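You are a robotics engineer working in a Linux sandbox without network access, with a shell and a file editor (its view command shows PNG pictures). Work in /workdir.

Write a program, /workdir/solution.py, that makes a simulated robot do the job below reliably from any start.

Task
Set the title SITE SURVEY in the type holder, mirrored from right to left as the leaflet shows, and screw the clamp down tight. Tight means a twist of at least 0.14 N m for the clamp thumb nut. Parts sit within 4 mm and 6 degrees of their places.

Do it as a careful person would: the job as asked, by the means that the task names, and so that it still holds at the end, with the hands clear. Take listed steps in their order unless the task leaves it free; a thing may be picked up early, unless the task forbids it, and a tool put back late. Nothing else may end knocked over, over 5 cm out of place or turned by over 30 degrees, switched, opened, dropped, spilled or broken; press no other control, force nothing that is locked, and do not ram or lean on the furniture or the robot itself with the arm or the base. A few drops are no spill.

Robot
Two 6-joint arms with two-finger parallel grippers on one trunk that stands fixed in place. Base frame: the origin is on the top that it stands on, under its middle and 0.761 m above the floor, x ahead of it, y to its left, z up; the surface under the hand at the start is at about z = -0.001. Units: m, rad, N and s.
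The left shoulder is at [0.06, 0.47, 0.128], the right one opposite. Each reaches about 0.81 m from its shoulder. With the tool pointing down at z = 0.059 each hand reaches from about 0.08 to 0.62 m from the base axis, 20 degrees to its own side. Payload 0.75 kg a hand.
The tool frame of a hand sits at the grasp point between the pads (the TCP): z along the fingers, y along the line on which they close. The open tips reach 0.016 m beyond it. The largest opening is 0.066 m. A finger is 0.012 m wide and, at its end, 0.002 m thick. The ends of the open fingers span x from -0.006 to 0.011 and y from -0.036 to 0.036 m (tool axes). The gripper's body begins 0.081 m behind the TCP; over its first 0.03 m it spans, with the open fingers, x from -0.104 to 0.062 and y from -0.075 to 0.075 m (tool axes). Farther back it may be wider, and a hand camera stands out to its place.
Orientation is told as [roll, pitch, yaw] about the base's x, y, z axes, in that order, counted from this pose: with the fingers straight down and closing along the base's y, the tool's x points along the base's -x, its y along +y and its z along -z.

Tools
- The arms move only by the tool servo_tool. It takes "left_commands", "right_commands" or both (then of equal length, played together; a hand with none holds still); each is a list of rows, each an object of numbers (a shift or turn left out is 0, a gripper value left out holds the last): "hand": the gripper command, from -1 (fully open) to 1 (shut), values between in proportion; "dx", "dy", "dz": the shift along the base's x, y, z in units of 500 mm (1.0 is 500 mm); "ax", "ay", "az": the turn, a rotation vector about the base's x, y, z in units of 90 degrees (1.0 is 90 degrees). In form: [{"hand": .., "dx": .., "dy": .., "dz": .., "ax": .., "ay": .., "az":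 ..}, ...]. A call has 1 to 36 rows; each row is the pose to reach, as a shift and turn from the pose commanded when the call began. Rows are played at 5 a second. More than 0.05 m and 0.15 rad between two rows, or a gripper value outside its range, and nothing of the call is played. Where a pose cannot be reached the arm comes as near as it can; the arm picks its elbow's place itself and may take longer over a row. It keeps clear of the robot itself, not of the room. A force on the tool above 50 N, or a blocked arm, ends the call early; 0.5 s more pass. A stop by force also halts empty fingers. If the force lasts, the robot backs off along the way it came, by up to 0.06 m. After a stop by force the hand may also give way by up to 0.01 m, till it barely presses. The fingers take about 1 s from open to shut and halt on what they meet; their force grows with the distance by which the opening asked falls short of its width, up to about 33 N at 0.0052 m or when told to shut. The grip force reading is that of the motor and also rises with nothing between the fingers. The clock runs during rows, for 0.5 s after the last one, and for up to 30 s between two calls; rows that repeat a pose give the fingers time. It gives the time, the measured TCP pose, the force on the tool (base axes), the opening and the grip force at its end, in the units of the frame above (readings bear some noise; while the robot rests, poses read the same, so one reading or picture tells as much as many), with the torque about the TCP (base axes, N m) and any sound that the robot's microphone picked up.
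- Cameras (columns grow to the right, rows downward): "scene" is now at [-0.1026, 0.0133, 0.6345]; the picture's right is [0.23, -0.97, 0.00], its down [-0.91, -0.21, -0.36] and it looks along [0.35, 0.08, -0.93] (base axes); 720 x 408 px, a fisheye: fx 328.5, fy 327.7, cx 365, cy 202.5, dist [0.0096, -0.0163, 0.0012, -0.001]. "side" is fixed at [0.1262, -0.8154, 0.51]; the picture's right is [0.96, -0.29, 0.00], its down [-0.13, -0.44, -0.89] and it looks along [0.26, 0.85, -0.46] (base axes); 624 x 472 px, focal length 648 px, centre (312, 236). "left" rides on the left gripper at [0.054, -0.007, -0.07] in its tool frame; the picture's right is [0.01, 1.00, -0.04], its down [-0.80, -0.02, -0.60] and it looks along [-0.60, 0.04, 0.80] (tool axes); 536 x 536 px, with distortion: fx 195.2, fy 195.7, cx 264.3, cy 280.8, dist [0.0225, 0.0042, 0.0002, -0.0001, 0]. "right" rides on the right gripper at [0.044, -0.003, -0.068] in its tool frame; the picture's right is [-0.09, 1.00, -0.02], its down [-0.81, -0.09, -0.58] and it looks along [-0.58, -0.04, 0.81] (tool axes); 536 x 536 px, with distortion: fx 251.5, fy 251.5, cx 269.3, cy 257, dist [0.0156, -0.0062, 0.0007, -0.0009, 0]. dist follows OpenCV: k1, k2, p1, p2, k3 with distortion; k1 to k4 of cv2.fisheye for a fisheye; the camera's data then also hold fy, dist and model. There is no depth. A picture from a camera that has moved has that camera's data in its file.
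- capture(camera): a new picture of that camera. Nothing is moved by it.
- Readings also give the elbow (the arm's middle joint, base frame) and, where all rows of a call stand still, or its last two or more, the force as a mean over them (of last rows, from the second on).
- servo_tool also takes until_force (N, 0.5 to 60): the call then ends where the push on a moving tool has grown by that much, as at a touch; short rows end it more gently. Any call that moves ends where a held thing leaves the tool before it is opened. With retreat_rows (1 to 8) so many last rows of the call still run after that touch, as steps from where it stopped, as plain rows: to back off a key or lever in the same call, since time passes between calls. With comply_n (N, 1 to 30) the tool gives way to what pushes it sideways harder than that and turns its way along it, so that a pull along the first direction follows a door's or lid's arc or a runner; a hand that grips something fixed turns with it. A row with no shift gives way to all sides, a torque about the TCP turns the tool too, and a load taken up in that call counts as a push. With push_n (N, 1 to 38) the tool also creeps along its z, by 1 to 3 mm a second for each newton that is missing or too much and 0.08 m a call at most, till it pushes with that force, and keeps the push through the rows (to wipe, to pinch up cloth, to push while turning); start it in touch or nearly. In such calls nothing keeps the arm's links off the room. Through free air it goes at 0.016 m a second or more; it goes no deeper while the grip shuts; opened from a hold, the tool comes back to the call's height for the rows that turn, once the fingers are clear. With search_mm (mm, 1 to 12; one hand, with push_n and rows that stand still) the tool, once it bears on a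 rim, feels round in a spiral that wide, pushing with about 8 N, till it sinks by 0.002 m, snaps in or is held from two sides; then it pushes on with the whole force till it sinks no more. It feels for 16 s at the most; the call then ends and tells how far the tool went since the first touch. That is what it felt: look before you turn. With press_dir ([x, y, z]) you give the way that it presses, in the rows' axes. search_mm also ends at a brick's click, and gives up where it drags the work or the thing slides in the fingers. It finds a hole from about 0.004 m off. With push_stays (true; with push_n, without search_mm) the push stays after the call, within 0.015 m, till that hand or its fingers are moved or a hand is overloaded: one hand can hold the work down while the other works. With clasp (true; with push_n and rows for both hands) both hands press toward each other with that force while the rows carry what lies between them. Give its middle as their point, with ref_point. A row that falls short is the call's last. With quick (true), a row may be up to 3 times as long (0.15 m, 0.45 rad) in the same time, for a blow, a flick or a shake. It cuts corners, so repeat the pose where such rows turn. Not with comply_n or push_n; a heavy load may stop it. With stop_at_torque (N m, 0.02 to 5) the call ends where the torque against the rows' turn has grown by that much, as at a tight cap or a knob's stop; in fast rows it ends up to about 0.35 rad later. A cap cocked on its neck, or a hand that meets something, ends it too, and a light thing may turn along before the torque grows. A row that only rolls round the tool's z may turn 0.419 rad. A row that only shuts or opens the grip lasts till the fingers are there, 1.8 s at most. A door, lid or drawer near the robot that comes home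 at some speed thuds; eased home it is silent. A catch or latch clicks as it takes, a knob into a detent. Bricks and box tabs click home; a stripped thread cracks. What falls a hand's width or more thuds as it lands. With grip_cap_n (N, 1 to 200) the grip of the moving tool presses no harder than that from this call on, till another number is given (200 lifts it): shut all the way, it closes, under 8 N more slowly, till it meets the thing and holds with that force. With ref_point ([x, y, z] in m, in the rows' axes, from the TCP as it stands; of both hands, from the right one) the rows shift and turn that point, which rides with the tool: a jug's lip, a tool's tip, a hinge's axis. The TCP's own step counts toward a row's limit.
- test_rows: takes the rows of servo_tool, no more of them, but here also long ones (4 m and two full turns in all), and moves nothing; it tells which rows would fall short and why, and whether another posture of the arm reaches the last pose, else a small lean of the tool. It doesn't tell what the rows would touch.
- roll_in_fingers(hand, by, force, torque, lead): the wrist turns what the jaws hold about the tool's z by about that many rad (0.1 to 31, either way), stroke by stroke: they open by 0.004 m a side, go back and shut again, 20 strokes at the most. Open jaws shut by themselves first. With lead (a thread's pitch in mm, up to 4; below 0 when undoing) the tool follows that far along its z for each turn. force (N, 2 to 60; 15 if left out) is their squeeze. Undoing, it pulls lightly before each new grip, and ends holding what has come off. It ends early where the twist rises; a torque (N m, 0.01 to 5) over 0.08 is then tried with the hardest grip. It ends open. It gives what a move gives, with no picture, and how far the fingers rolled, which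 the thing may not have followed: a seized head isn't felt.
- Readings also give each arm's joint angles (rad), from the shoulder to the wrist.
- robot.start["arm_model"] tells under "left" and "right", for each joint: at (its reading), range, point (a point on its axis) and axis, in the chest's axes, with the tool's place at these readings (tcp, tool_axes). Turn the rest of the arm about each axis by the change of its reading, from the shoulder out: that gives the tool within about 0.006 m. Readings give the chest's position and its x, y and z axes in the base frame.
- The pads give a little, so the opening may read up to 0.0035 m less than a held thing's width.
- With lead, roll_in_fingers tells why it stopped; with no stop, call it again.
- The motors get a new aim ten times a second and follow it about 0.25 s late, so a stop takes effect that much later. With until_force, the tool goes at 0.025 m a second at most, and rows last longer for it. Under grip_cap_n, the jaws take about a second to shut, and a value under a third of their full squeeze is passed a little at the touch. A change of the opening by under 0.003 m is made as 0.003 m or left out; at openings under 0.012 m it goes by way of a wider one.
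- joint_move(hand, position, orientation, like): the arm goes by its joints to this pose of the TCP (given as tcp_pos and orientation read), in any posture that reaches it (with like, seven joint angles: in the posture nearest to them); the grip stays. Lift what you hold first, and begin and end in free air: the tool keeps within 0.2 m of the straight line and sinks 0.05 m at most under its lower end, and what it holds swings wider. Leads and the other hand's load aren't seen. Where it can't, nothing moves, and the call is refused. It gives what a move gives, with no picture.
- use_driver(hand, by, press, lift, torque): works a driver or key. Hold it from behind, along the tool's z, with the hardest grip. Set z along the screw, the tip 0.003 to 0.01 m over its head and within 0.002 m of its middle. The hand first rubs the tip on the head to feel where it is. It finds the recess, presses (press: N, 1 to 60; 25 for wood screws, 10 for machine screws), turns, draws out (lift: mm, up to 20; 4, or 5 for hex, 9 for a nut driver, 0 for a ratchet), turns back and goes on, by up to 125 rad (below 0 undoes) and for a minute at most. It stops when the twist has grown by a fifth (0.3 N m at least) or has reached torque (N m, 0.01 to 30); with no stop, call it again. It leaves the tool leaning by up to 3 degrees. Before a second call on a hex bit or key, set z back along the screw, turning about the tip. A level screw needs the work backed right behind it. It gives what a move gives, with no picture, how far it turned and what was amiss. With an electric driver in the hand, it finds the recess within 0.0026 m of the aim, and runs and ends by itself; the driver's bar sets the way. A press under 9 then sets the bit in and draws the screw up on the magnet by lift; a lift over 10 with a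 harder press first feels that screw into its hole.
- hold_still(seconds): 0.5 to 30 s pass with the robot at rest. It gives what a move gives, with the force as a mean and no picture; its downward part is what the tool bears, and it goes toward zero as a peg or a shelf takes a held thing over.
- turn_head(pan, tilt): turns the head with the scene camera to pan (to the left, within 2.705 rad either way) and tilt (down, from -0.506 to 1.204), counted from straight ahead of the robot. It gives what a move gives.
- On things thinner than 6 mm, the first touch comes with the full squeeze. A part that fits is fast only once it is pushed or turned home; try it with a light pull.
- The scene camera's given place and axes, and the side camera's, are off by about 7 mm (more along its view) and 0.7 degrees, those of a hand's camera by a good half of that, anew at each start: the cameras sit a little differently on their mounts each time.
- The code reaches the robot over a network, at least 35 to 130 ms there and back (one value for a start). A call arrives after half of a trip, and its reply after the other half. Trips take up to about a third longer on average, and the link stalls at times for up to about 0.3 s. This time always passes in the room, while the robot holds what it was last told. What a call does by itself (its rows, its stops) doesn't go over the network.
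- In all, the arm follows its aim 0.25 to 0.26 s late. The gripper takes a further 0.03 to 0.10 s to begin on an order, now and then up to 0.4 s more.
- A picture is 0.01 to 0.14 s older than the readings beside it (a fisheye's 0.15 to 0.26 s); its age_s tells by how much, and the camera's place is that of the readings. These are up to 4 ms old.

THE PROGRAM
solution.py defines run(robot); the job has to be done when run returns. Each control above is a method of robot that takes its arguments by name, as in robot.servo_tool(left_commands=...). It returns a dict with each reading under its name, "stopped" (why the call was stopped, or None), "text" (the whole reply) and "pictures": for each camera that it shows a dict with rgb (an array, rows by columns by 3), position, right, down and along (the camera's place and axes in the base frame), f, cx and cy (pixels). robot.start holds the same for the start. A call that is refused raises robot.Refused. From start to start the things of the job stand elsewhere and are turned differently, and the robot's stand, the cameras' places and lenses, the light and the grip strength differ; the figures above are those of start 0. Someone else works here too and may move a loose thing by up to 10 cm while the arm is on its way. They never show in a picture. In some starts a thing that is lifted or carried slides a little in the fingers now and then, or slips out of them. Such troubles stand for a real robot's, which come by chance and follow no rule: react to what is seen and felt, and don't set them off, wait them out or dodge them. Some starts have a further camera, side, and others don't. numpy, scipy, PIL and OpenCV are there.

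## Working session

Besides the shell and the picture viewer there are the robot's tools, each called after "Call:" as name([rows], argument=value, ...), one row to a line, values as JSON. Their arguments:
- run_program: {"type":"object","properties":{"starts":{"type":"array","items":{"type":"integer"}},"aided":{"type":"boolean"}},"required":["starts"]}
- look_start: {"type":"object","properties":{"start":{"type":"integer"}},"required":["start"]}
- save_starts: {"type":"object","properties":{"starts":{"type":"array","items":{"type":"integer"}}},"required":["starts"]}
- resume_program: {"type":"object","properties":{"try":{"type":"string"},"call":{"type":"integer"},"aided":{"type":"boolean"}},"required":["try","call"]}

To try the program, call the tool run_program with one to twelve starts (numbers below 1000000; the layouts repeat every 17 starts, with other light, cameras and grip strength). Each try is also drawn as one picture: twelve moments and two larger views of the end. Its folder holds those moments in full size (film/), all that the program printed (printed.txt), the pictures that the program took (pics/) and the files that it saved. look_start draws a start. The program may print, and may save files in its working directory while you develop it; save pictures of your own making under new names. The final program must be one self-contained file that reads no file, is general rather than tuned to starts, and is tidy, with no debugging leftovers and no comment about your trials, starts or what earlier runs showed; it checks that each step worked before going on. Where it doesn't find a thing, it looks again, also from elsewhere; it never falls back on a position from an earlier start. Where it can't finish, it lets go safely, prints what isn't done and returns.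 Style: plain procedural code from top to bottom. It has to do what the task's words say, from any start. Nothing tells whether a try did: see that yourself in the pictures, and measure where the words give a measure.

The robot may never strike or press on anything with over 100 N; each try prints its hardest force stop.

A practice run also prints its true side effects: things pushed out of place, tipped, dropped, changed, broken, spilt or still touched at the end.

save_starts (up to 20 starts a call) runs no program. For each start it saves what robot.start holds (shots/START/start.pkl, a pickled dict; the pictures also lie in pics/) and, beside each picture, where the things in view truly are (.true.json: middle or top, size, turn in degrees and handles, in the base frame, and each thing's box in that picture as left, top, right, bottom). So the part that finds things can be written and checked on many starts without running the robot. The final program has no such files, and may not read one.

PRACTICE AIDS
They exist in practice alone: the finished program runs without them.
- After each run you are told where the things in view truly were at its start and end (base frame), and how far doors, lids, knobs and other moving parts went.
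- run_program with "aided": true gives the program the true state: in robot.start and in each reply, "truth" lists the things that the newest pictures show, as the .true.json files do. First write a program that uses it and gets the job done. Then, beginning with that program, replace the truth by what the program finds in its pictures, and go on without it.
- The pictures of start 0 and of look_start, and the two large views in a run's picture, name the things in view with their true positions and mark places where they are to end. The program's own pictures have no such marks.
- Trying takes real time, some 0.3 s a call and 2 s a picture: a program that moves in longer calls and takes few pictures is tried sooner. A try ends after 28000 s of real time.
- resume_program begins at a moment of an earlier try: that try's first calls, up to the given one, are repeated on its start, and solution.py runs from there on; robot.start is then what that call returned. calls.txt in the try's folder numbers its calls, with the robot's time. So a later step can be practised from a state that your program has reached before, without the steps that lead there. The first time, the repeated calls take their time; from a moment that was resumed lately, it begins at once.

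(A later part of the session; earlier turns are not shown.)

View /workdir/runs/044_start208/film.png

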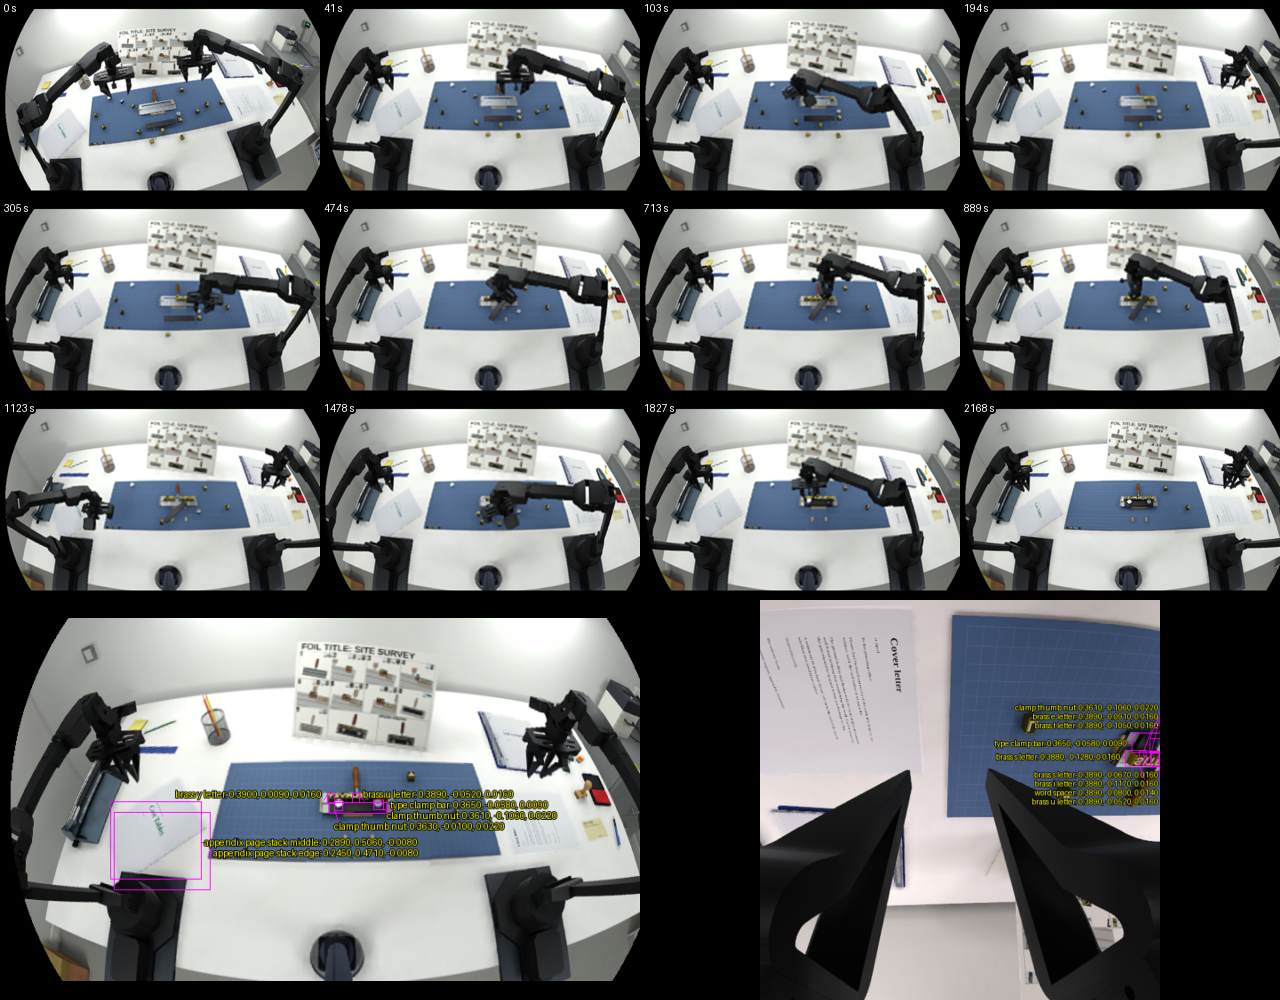

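```bash
cd /workdir && sed -n 480,960p solution.py
```

```text
    view['mat'] = blueness(view['rgb']) > arm.setdefault('mat_blueness', mat_blueness(view['rgb']))
    found = camera_from_grid(view)
    if found:
        seen, cov = found
        whiten = np.linalg.inv(np.linalg.cholesky(2 * cov + np.diag([0.25] * 3 + [0.0012] * 3) ** 2))

        def misfit(cal):
            expected = camera_pose(arm, q, cal)
            return whiten @ np.r_[expected[:3, 3] - seen[:3, 3], turn_vector(expected @ inverse(seen))]

        believed = refine_calibration(arm, misfit, 2.5, 0.1) or refine_calibration(arm, misfit, 25, 3)
        sharp = believed and np.trace(cov[:3, :3]) < 0.3 ** 2
        view['camera'] = seen if sharp else camera_pose(arm, q, arm['cal'])
    view['tool'] = view['camera'] @ inverse(camera_pose(arm, q, arm['cal'])) @ tool_pose(arm, q)
    prepare(view, view['camera'] @ inverse(mount_of(arm, arm['cal'])))
    return view


def find_mat(robot):
    """The mat's rough middle and yaw in the base frame, from the head's camera."""
    for pan, tilt in ((0.0, 0.95), (0.25, 1.1), (-0.25, 0.8)):
        robot.turn_head(pan=pan, tilt=tilt)
        robot.hold_still(seconds=0.5)
        picture = robot.capture(camera='scene')['pictures']['scene']
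        blue = ~grow(blueness(picture['rgb']) < mat_blueness(picture['rgb']), 3)
        _, labels, stats, _ = cv2.connectedComponentsWithStats(blue.astype(np.uint8))
        camera = stated_camera(picture)
        for label in 1 + np.argsort(-stats[1:, cv2.CC_STAT_AREA])[:3]:
            pixels = np.argwhere(labels == label)[:, None, ::-1].astype(float)
            flat = cv2.fisheye.undistortPoints(np.ascontiguousarray(pixels), *lens_of(picture)).reshape(-1, 2)
            rays = np.c_[flat, np.ones(len(flat))] @ camera[:3, :3].T
            points = camera[:2, 3] - rays[:, :2] * camera[2, 3] / np.minimum(rays[:, 2:], -0.05)
            middle, sides, angle = cv2.minAreaRect(points.astype(np.float32))
            if 600 < max(sides) < 950 and 250 < min(sides) < 420:
                return np.r_[middle, 0], np.radians((angle + 45) % 90 - 45), max(sides) / np.ptp(MAT_Y)
    raise Failure('the mat with the type was not found')


def anchor_grid(arm, views):
    """Grid squares are all alike: the mat's edges tell by how many the views are off."""
    across, along = np.linspace(-160, 160, 40), arm['side'] * np.linspace(0, 390, 40)
    edges = [(np.c_[np.full(40, MAT_X[0]), along, np.zeros(40)], -EX),
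             (np.c_[across, np.full(40, arm['side'] * MAT_Y[1]), np.zeros(40)], arm['side'] * EY)]
    shades = [view['mat'] * np.float32(2) - (view['rgb'].max(2) > 70) for view in views]
    shift = np.zeros(3)
    for edge, outward in edges:
        scores = {}
        for step in PITCH * np.arange(-4, 5):
            strips = edge + np.array([step - 6, step + 10])[:, None, None] * outward
            seen = [sample(shade, project(view, strips)) for shade, view in zip(shades, views)]
            scores[step] = sum(np.sum((inner > 0.5) & (outer < -0.5)) for inner, outer in seen)
        if max(scores.values()) < 10:
            raise Mishap('the edges of the mat were not seen')
        shift += max(scores, key=scores.get) * outward
    for view in views:
        view['camera'] = pose(-shift) @ view['camera']
    change = np.eye(len(arm['cal']))
    moved = turn(arm['cal'][YAW] * EZ) @ shift
    change[ORIGIN, SCALE], change[ORIGIN, YAW] = moved, arm['cal'][SCALE] * np.cross(EZ, moved)
    arm['cal'][ORIGIN] += arm['cal'][SCALE] * moved
    arm['cal_cov'] = change @ arm['cal_cov'] @ change.T


def new_arm(robot, name):
    arm = {'robot': robot, 'name': name, 'side': 1 if name == 'left' else -1,
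           'cal': np.zeros(len(CALIBRATION_SPREAD)), 'cal_cov': np.diag(CALIBRATION_SPREAD ** 2),
           'lag': USUAL_LAG.copy(), 'lag_cov': np.array([np.diag(spread ** 2) for spread in LAG_SPREAD])}
    arm['cal'][SCALE] = 1
    note(arm, robot.start)
    picture = robot.start['pictures'].get(name) or robot.capture(camera=name)['pictures'][name]
    arm['mount'] = inverse(forward(arm, arm['q'])) @ stated_camera(picture)
    arm['parked'] = backward(arm, pose([300, 440 * arm['side'], 230], TOOL_DOWN))
    return arm


# ---------------------------------------------------------------- shapes and their fit to pictures

# A part's frame lies in its middle. On a letter, x points to the glyph's top and z out of its face.
TITLE, SPARE_LETTERS = 'SITE SURVEY', 'AL'
SPACER, NUT, BAR, HOLDER = ' ', 'nut', 'bar', 'holder'
ORDER = list(TITLE) + [BAR, NUT, NUT]
BODY, TYPE_HEIGHT, RELIEF, STROKE = 21.0, 23.2, 2.5, 3.0
WIDTHS = {'S': 15.0, 'I': 9.0, 'T': 15.8, 'E': 13.6, 'U': 17.0, 'R': 16.4, 'V': 18.1, 'Y': 17.7, 'A': 20.0, 'L': 13.0}
SIZES = {kind: np.array([BODY, width, TYPE_HEIGHT]) for kind, width in WIDTHS.items()}
SIZES.update({SPACER: np.array([BODY, 10.6, 18.8]), NUT: np.array([22.0, 22, 20]), BAR: np.array([30.1, 156.4, 8])})
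COLLAR_RADIUS, COLLAR_TOP = 6.8, -1.0
# The strokes of the mirrored glyphs, as (right, up) from the middle of the face.
GLYPHS = {
    'S': [[(-5.6, 3.1), (-3.2, 5.1), (0, 5.8), (3.5, 5), (5.3, 2.8), (3.5, 0.6), (-3.5, -0.6), (-5.3, -2.8),
           (-3.5, -5), (0, -5.8), (3.2, -5.1), (5.6, -3.1)]],
    'I': [[(0, -7.2), (0, 7.2)]],
    'T': [[(-6.9, 5.7), (6.9, 5.7)], [(0, 5.7), (0, -7.2)]],
    'E': [[(4.4, -7.2), (4.4, 7.2)], [(4.4, 5.7), (-5.9, 5.7)], [(4.4, 0), (-4.1, 0)], [(4.4, -5.7), (-5.9, -5.7)]],
    'U': [[(-6, 7.2), (-6, -2), (-4.5, -4.2), (-1.8, -5.6), (1.8, -5.6), (4.5, -4.2), (6, -2), (6, 7.2)]],
    'R': [[(5.7, -7.2), (5.7, 7.2)], [(5.7, 5.7), (-3.3, 5.7), (-5.5, 4), (-5.5, 1.7), (-3.3, 0), (5.7, 0)],
          [(0.6, 0), (-6.4, -6.6)]],
    'V': [[(-7.2, 6.9), (0, -5.7), (7.2, 6.9)]],
    'Y': [[(-7.3, 6.6), (0, -0.5), (7.3, 6.6)], [(0, -0.5), (0, -7.2)]],
    'A': [[(-8.4, -7.1), (0, 6.6), (8.4, -7.1)], [(-5.5, -2.3), (5.5, -2.3)]],
    'L': [[(4, 7.6), (4, -7.6)], [(4, -6), (-5.7, -6)]]}
# The holder, in a frame of its own that lies close to the mat's.
PLATE_X, PLATE_END, FLOOR = (-31.7, 29.8), 95.9, 9.4
LIP_X, LIP_TOP, WALL_X, WALL_TOP, CHANNEL_END = (-3.4, -0.4), 11.4, 21.0, 18.5, 82.4
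STUD_X, STUD_Y, STUD_TOP, BORE, BORE_X = -18.8, 52.0, 29.0, 3.25, -3.0
HANDLE = (83, 0, 13), (98, 24, 26)
HOLDER_BOXES = [((-1, 0, FLOOR / 2), (61.5, 2 * PLATE_END, FLOOR)), HANDLE,
                ((WALL_X + 4.4, 0, WALL_TOP / 2), (8.8, 2 * PLATE_END, WALL_TOP)),
                ((np.mean(LIP_X), 0, LIP_TOP / 2), (np.ptp(LIP_X), 2 * PLATE_END, LIP_TOP))]
HOLDER_BOXES += [((9, side * (CHANNEL_END + 6.75), WALL_TOP / 2), (24.5, 13.5, WALL_TOP)) for side in (-1, 1)]
HOLDER_BOXES += [((STUD_X, side * STUD_Y, STUD_TOP / 2), (5, 5, STUD_TOP)) for side in (-1, 1)]
BAR_RESTS = [(pose([-110, y, 3]), (26, 8, 6)) for y in (-35, 35)]
# The mat, the table, the leaflet on its stand and the stops round the holder.
SURROUNDINGS = [(pose([0, 0, -50]), (np.ptp(MAT_X), np.ptp(MAT_Y), 100)),
                (pose([0, 0, -50 - MAT_THICKNESS]), (2000, 2000, 100)),
                (pose([225, 0, 0], turn(0.4 * EY)), (40, 500, 540)),
                (pose([-1.5, 0, 3]), (76, 206, 6))] + BAR_RESTS
# The fingertips in the tool's frame: how far they reach, and their two corners.
TIP_Z, TIP_X = 15.7, (-1.4, 9.1)


def outline(corners, faces=(EZ, EZ), bright=0, step=1.0):
    """Edge points along a polyline: place, direction, the faces that meet there, and whether the
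    left side is the brighter one (1), the right (-1) or either (0)."""
    rows = []
    for a, b in zip(np.asarray(corners, float), np.asarray(corners, float)[1:]):
        count = max(int(np.linalg.norm(b - a) / step), 1)
        rows += [np.r_[a + (b - a) * (i + 0.5) / count, unit(b - a), faces[0], faces[1], bright] for i in range(count)]
    return np.array(rows)


def circle(middle, radius, bright=0, face=EZ):
    angles = np.linspace(0, 2 * np.pi, 33)
    return outline(middle + radius * np.c_[np.cos(angles), face[2] * np.sin(angles), 0 * angles], (face, face), bright)


def box_edges(low, high, step=1.5):
    edges, middle, half = [], (low + high) / 2, (high - low) / 2
    for along, first, second in ((EX, EY, EZ), (EY, EZ, EX), (EZ, EX, EY)):
        for faces in ((first, second), (first, -second), (-first, second), (-first, -second)):
            centre = middle + half * (faces[0] + faces[1])
            edges.append(outline([centre - (half - 1) * along, centre + (half - 1) * along], faces, 0, step))
    return np.vstack(edges)


def glyph_distance(kind, x, y):
    """How far points on a letter's face lie outside its glyph."""
    points, distance = np.stack([-y, x], -1), np.inf
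    for stroke in map(np.array, GLYPHS[kind]):
        for a, b in zip(stroke, stroke[1:]):
            way, local = unit(b - a), points - (a + b) / 2
            distance = np.minimum(distance, np.maximum(np.abs(local @ way) - np.linalg.norm(b - a) / 2,
                                                       np.abs(local @ [-way[1], way[0]]) - STROKE / 2))
        for joint in stroke[1:-1]:
            distance = np.minimum(distance, np.linalg.norm(points - joint, axis=-1) - STROKE / 2)
    return distance


def glyph_edges(kind):
    edges = []
    for stroke in GLYPHS[kind]:
        line = np.array([(up, -right, TYPE_HEIGHT / 2) for right, up in stroke])
        for a, b in zip(line, line[1:]):
            left = STROKE / 2 * np.cross(EZ, unit(b - a))
            edges.append(outline([a - left, b - left, b + left, a + left, a - left], bright=1, step=0.6))
    edges = np.vstack(edges)
    outside = edges[:, :3] + 0.5 * np.cross(edges[:, 3:6], EZ)
    return edges[glyph_distance(kind, outside[:, 0], outside[:, 1]) > 0.45]


def bore_mouths(kind):
    """Where the studs enter the bar or a nut, in its own frame."""
    places = [(BORE_X, -STUD_Y), (BORE_X, STUD_Y)] if kind == BAR else [(0, 0)]
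    return np.array([(x, y, -SIZES[kind][2] / 2) for x, y in places])


def holder_edges():
    lines = [[(x, -PLATE_END, z), (x, PLATE_END, z)] for x, z in ((PLATE_X[0], FLOOR), (PLATE_X[1], WALL_TOP))]
    lines.append([(WALL_X, -CHANNEL_END, WALL_TOP), (WALL_X, CHANNEL_END, WALL_TOP)])
    edges = [outline(line, step=4) for line in lines]
    for side in (-1, 1):
        edges.append(outline([(PLATE_X[0], side * PLATE_END, FLOOR), (LIP_X[0] - 6, side * PLATE_END, FLOOR)], step=2))
        corners = (WALL_X, CHANNEL_END), (LIP_X[0], CHANNEL_END), (LIP_X[0], PLATE_END), (PLATE_X[1], PLATE_END)
        edges.append(outline([(x, side * y, WALL_TOP) for x, y in corners], step=2))
    return np.vstack(edges)


@functools.cache
def tumbled_nut_edges():
    """The bore of a nut and the rims of its head and collar, as far as they show from the side."""
    radius, top = SIZES[NUT][0] / 2 - 0.3, SIZES[NUT][2] / 2
    rims = [((radius, 0, top), (EX, EX + EZ)), ((radius, 0, COLLAR_TOP), (EX, EX - EZ)),
            ((COLLAR_RADIUS, 0, -top), (-EZ, EX - 0.5 * EZ))]
    edges = [circle(top * face, BORE, -1, face) for face in (EZ, -EZ)]
    for (point, faces), angle in itertools.product(rims, np.radians(np.arange(0, 360, 7.5))):
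        about = turn(angle * EZ).T
        edges.append(outline([point - EY / 2, point + EY / 2] @ about, faces @ about))
    return np.vstack(edges)


def knurl_edges():
    """Lines along the grooves of a nut's head: they tell its direction, but not its exact place."""
    groove = np.array([(SIZES[NUT][0] / 2, 0, COLLAR_TOP), (SIZES[NUT][0] / 2, 0, SIZES[NUT][2] / 2)])
    abouts = [turn(angle * EZ) for angle in np.radians(np.arange(0, 360, 30))]
    return [outline(groove @ about, about[[0, 0]], step=3) for about in abouts]


def finger_edges(gap):
    """The outline of the two dark fingertips as the hand's camera sees it."""
    corners = np.array([(TIP_X[1] + 2.7, 7.7, TIP_Z - 15), (TIP_X[1], -0.1, TIP_Z), (TIP_X[0], -0.1, TIP_Z),
                        (TIP_X[0] - 5.1, 1.3, TIP_Z - 15)]) + gap / 2 * EY
    return np.vstack([outline(corners * [1, side, 1], (-EZ, -EZ), -side) for side in (-1, 1)])


@functools.cache
def edges_of(kind, mounted=False):
    if kind == HOLDER:
        return holder_edges()
    half = SIZES[kind] / 2
    if kind == NUT:
        return np.vstack([circle(half * EZ, half[0] - 0.2), circle(half * EZ, BORE, -1)])
    if kind == BAR and mounted:
        return np.vstack([outline(half * [(side * 0.8, side, 1), (-side * 0.8, side, 1)], bright=-1, step=0.5)
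                          for side in (-1, 1)])
    if kind == BAR:
        return np.vstack([edge for side in (-1, 1) for edge in (
            outline(half * [(side, 1, 1), (side, -1, 1)], step=2.5), outline(half * [(1, side, 1), (-1, side, 1)]),
            circle([BORE_X, side * STUD_Y, half[2]], BORE, -1))])
    if kind == SPACER:
        return box_edges(-half, half, 1.0)
    return np.vstack([glyph_edges(kind), box_edges(-half, half - RELIEF * EZ)])


def part_edges(part):
    return tumbled_nut_edges() if part['kind'] == NUT and tilt_of(part['frame']) > 0.5 else edges_of(part['kind'])


EDGE_UNIT = 10000


def prepare(view, tool):
    """Adds to a view its edge images and the mask of what the fingers leave free, as integers to save memory."""
    light = blur(np.float32(view['rgb']) ** 2, 0.8)
    tone = np.log(np.sqrt(light) + 60)
    gx, gy = cv2.Sobel(tone, -1, 1, 0) / 8, cv2.Sobel(tone, -1, 0, 1) / 8
    energy = (gx * gx + gy * gy).sum(2)
    level = np.maximum(energy, 2 * blur(energy, 1.5)) + 0.045 ** 2
    edges = blur(np.dstack([(gx * gx - gy * gy).sum(2) / level, 2 * (gx * gy).sum(2) / level,
                            gx[..., 0] / np.sqrt(level / 2), gy[..., 0] / np.sqrt(level / 2)]), 1.3)
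    view.update(light=np.uint16(light), edges=np.int16(EDGE_UNIT * edges), free=np.zeros(energy.shape, np.uint8))
    view['free'][4:-4, 4:-4] = 1
    tip = np.array([(TIP_X[0] - 0.7, -0.8, TIP_Z + 0.7), (TIP_X[1] + 0.7, -0.8, TIP_Z + 0.7)] * 2)
    root = np.array([(-29, 5, -60), (-29, 90, -60), (26, 90, -40), (26, 20, -40)])
    for side in (-1, 1):
        hull = (np.linspace(tip, root, 6).reshape(-1, 3) + view['gap'] / 2 * EY) * [1, side, 1]
        cv2.fillConvexPoly(view['free'], cv2.convexHull(np.round(project(view, apply(tool, hull))).astype(np.int32)), 0)


def seen_edges(view, edges, frames):
    """For one frame or many: the edge points, their pixels, the normals to their left, and which are in sight."""
    axes, places = np.swapaxes(frames[..., :3, :3], -1, -2), frames[..., None, :3, 3]
    points = edges[:, :3] @ axes + places
    sight = unit(view['camera'][:3, 3] - points)
    facing = np.maximum((sight * (edges[:, 6:9] @ axes)).sum(-1), (sight * (edges[:, 9:12] @ axes)).sum(-1))
    pixels = project(view, points)
    normals = unit(project(view, points + 0.2 * edges[:, 3:6] @ axes) - pixels)[..., ::-1] * [1, -1]
    in_sight = (facing > np.where(edges[:, 12] == 0, 0.08, 0.58)) & (sample(view['free'], pixels) > 0.9)
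    return points, pixels, normals, in_sight


def support(views, edges, frames):
    """How well the pictures' edges bear out each of these frames of a shape."""
    total, count = np.zeros(len(frames)), np.zeros(len(frames))
    for view in views:
        _, pixels, normals, in_sight = seen_edges(view, edges, frames)
        found, nx, ny = sample(view['edges'], pixels) / EDGE_UNIT, normals[..., 0], normals[..., 1]
        either = found[..., 0] * (nx * nx - ny * ny) + found[..., 1] * 2 * nx * ny
        signed = edges[:, 12] * (found[..., 2] * nx + found[..., 3] * ny)
        total += (np.where(edges[:, 12] == 0, either, signed) * in_sight).sum(1)
        count += in_sight.sum(1)
    return total / (count + 0.1 * len(edges))


def unhidden(view, points):
    """Which points are not behind one of the boxes that the view is known to show."""
    sight = unit(view['camera'][:3, 3] - points)
    result = np.ones(len(points), bool)
    for frame, size in view.get('boxes', ()):
        walls = np.outer([-0.5, 0.5], size)[:, None] - apply(inverse(frame), points + 1.5 * sight)
        enters, leaves = np.sort(walls / (sight @ frame[:3, :3] + 1e-9), 0)
        result &= np.maximum(enters.max(1), 0) > leaves.min(1)
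    return result


def edge_errors(view, edges, frame, reach):
    """Seeks each edge within `reach` to either side. Gives the errors in pixels, their slopes with
    respect to a shift and a turn of the frame, and how clear each edge is."""
    points, pixels, normals, in_sight = seen_edges(view, edges, frame)
    in_sight &= unhidden(view, points)
    if in_sight.sum() < 8:
        return np.zeros(0), np.zeros((0, 6)), np.zeros(0)
    points, pixels, normals, bright = points[in_sight], pixels[in_sight], normals[in_sight], edges[in_sight, 12:]
    slope = np.stack([((project(view, points + 0.01 * way) - pixels) * normals).sum(1) for way in np.eye(3)], 1) / 0.01
    span = np.maximum(reach * np.linalg.norm(slope, axis=1, keepdims=True), 1.5)
    steps = np.arange(-2 * np.ceil(min(span.max(), 40)) - 2, 2 * np.ceil(min(span.max(), 40)) + 3) / 2
    line = pixels[:, None] + steps[:, None] * normals[:, None]
    aside = (normals[:, ::-1] * [1, -1])[:, None]
    profile = (sample(view['light'], line + 0.8 * aside) + sample(view['light'], line - 0.8 * aside)) / 2
    rise, steps = profile[:, 2:] - profile[:, :-2], steps[2:-2]
    strength = np.where(bright == 0, np.linalg.norm(rise, axis=2), np.maximum(bright * (rise @ [0.8, 0.6, 0.3]), 0))
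    before, here, after = strength[:, :-2], strength[:, 1:-1], strength[:, 2:]
    contrast = here / (2 * profile[:, 2:-2].mean(2) + 4000)
    peaks = (here >= before) & (here > after) & (np.abs(steps) <= span)
    merit = peaks * np.sqrt(contrast) * np.exp(-(steps / span) ** 2)
    best = np.arange(len(merit)), merit.argmax(1)
    found = steps[best[1]] + 0.25 * (after - before)[best] / np.maximum((2 * here - before - after)[best], 1e-6)
    clear = peaks[best] * contrast[best] ** 2 / (contrast[best] ** 2 + 0.04 ** 2)
    return np.where(clear > 0, -found, 9), np.c_[slope, np.cross(points - frame[:3, 3], slope)], clear


LEVEL = np.eye(6)[[0, 1, 5]] * [5, 5, 0, 0, 0, 0.3]
FREELY = np.diag([5, 5, 5, 0.3, 0.3, 0.3])


def fit(views, edges, frame, freedom=LEVEL, reaches=(2.5, 1.5, 1, 0.6)):
    """Moves a shape's frame till its edges lie on the pictures' edges. Each row of `freedom` is a
    shift and turn that it may well take. Gives the frame and the share of the edges that were found."""
    moved, share = np.zeros(len(freedom)), 0.0
    for reach in reaches if views else ():
        error, slope, clear = map(np.concatenate, zip(*[edge_errors(view, edges, frame, reach) for view in views]))
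        if len(error) < 18:
            return frame, 0.0
        tolerance = np.maximum(0.6 * reach * np.linalg.norm(slope[:, :3], axis=1), 0.9)
        slope, step = slope @ freedom.T, np.zeros(len(freedom))
        for _ in range(4):
            weight = clear / (1 + ((error + slope @ step) / tolerance) ** 2) ** 2 / 3
            step = -np.linalg.solve(slope.T @ (slope * weight[:, None]) + np.eye(len(step)),
                                    slope.T @ (weight * error) + moved)
        moved, change = moved + step, step @ freedom
        frame = pose(frame[:3, 3] + change[:3], turn(change[3:]) @ frame[:3, :3])
        share = np.sum(clear * np.exp(-((error + slope @ step) / 1.2) ** 2)) / len(error)
    return frame, share


def frames_around(frame, shifts, turns=(0.0,)):
    """The frame under each of these shifts and each of these turns about the vertical."""
    frames = np.repeat([pose(frame[:3, 3], turn(angle * EZ) @ frame[:3, :3]) for angle in turns], len(shifts), 0)
    frames[:, :3, 3] += np.tile(shifts, (len(turns), 1))
    return frames


def lattice(reach, step):
    """Shifts, `step` apart, that go as far along each axis as `reach` tells."""
    ranges = [step * np.arange(-(far // step), far // step + 1) for far in reach]
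    return np.stack(np.meshgrid(*ranges, indexing='ij'), -1).reshape(-1, 3)


def search(views, edges, frames, freedom=LEVEL, tries=3, hints=()):
    """Fits a shape, setting out from those of the frames that look best by its edges and by the hints."""
    sparse = np.vstack([edges[::max(len(edges) // 60, 1)], *hints])
    scores = np.concatenate([support(views, sparse, frames[i:i + 1000]) for i in range(0, len(frames), 1000)])
    fits = []
    for _ in range(tries):
        best = frames[scores.argmax()]
        fits.append(fit(views, edges, best, freedom))
        scores[np.abs((frames - best) * [12, 12, 12, 1]).max((1, 2)) < 2.5] = -1
    return max(fits, key=lambda found: found[1])


def find_fingertips(arm, view):
    """Refines the camera's place on the hand by where it sees the open fingertips."""
    tool, tips, ways = view['camera'] @ inverse(mount_of(arm, arm['cal'])), pose([4, 0, 10]), [0, 1, 2, 5]
    unmasked = dict(view, free=np.ones_like(view['free']))
    frames = frames_around(tool, lattice([12, 12, 12], 1.5))
    tool, share = search([unmasked], finger_edges(view['gap']), frames, FREELY[ways], 1)
    seen = inverse(view['camera']) @ tool @ tips
    return share > 0.75 and refine_calibration(
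        arm, lambda cal: offset(tips, mount_of(arm, cal) @ seen)[ways] / [0.3, 0.3, 0.3, 0.002])


# ---------------------------------------------------------------- finding the parts

def ground_at(place):
    on_mat = MAT_X[0] < place[0] < MAT_X[1] and MAT_Y[0] < place[1] < MAT_Y[1]
    return 0.0 if on_mat else -MAT_THICKNESS


def standing(kind, place, yaw=0.0):
    """The frame of a part that stands upright at this place."""
    return pose([place[0], place[1], ground_at(place) + SIZES[kind][2] / 2], turn(yaw * EZ))


def sight_quality(view, points):
    """Best where the camera looks straight down, and nil where it doesn't see the point."""
    steepness = np.maximum(unit(view['camera'][:3, 3] - points)[..., 2], 0)
    return sample(view['free'], project(view, points)) * steepness ** 6


def best_views(views, place, count):
    around = place + lattice([12, 12, 0], 12)
    qualities = [sight_quality(view, around).min() for view in views]
    return [views[i] for i in np.argsort(qualities)[::-1][:count] if qualities[i] > 0.05]


def level_grid(height):
    """Points, 2 apart and at this height, all over the mat and the table round it."""
    return np.stack(np.meshgrid(np.arange(-270, 200, 2), np.arange(-420, 420, 2), [height], indexing='ij'), -1)[:, :, 0]


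def contrast_of(change):
    return np.hypot(1.6 * change.mean(2), 2 * (change[..., 2] - change[..., 0]))


def overview(views):
    """Two maps as seen from above: how each point's tone differs from its surroundings, and whether it stands out."""
    points = level_grid(12)
    total, weights = 0, 0.02
    for view in views:
        top = sample(blur(view['rgb'], 0.8), project(view, points))
        tone = np.log(top + 30) - np.log(cv2.medianBlur(top.astype(np.uint8), 33) + 30.0)
        weight = cv2.erode(sight_quality(view, points), np.ones((5, 5)))[..., None]
        total = total + weight * np.dstack([tone, np.clip((contrast_of(tone) - 0.15) / 0.35, 0, 1)])
        weights = weights + weight
    return (total / weights)[..., :3], (total / weights)[..., 3]


def spots(job, standing_out):
    """Marks on the map the middles of small things that stand out, other than the known ones."""
    points = level_grid(12)
    boxes = [(part['frame'], SIZES[part['kind']]) for part in known_parts(job)]
    for frame, size in boxes + BAR_RESTS + [(pose(HANDLE[0]), HANDLE[1])]:
        standing_out = standing_out * (distance_to(frame, size, points + (frame[2, 3] - 12) * EZ) > 3)
    bumps = blur(standing_out, 2.5)
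    return (bumps == cv2.dilate(bumps, np.ones((11, 11)))) & (bumps > 0.25)


FACE_HALF = 13


@functools.cache
def face_patterns():
    """The letters' faces at every turn and the nut's top, a pixel to the millimetre, with their masks."""
    x, y = np.mgrid[-FACE_HALF:FACE_HALF + 1, -FACE_HALF:FACE_HALF + 1].reshape(2, -1)
    labels, shades, masks = [(NUT, 0.0)], [np.tanh(np.hypot(x, y) - BORE)], [np.hypot(x, y) < SIZES[NUT][0] / 2 - 1.5]
    for kind in GLYPHS:
        for yaw in np.radians(np.arange(0, 360, 10)):
            up, left = x * np.cos(yaw) + y * np.sin(yaw), y * np.cos(yaw) - x * np.sin(yaw)
            labels.append((kind, yaw))
            shades.append(-np.tanh(glyph_distance(kind, up, left)))
            masks.append((np.abs(up) < BODY / 2 - 1.2) & (np.abs(left) < WIDTHS[kind] / 2 - 0.9))
    masks = np.array(masks, np.float32)
    shades = masks * (shades - (shades * masks).sum(1, keepdims=True) / masks.sum(1, keepdims=True))
    return labels, unit(shades).astype(np.float32).T, masks.T


def read_face(view, place, reach=10):
    """Which letter or nut stands upright near this place: its kind, its frame, and the likeness."""
    labels, shades, masks = face_patterns()
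    shifts = lattice([reach + FACE_HALF] * 2 + [0], 1).reshape(2 * (reach + FACE_HALF) + 1, -1, 3)
    middle = np.r_[place[:2], ground_at(place) + TYPE_HEIGHT]
    top = sample(view['rgb'][..., 0], project(view, middle + shifts))
    windows = sliding_window_view(top - top.mean(), (2 * FACE_HALF + 1,) * 2).reshape(-1, len(masks))
    areas = masks.sum(0)
    likeness = windows @ shades / np.sqrt(windows ** 2 @ masks - (windows @ masks) ** 2 / areas + 25 * areas)
    evidence = -np.sqrt(areas) * np.log(1 - np.maximum(likeness, 0) ** 2)
    where, which = np.unravel_index(evidence.argmax(), evidence.shape)
    kind, yaw = labels[which]
    pixel = project(view, middle + lattice([reach, reach, 0], 1)[where])
    face = on_level(view, pixel, ground_at(place) + SIZES[kind][2])[0]
    return kind, standing(kind, face, yaw), likeness[where, which]


def spacer_fit(views, place, up):
    """The best fit of a plain grey spacer with this axis up: its frame, and the share of its edges found."""
    rest = shifted(resting_frames(SPACER, place, [up])[0], ground_at(place) * EZ)
    frames = frames_around(rest, lattice([7.5, 7.5, 0], 1.5), np.radians(np.arange(0, 180, 10)))
    frame, share = search(views, edges_of(SPACER), frames)
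    half = SIZES[SPACER] / 2
    top = sample(views[0]['rgb'], project(views[0], apply(frame, lattice((half - 2.2) * (1 - up), 1) + half * up)))
    return frame, share * (top.std(0).max() < 15 and brassiness(top.mean(0)) < 0.3)
```

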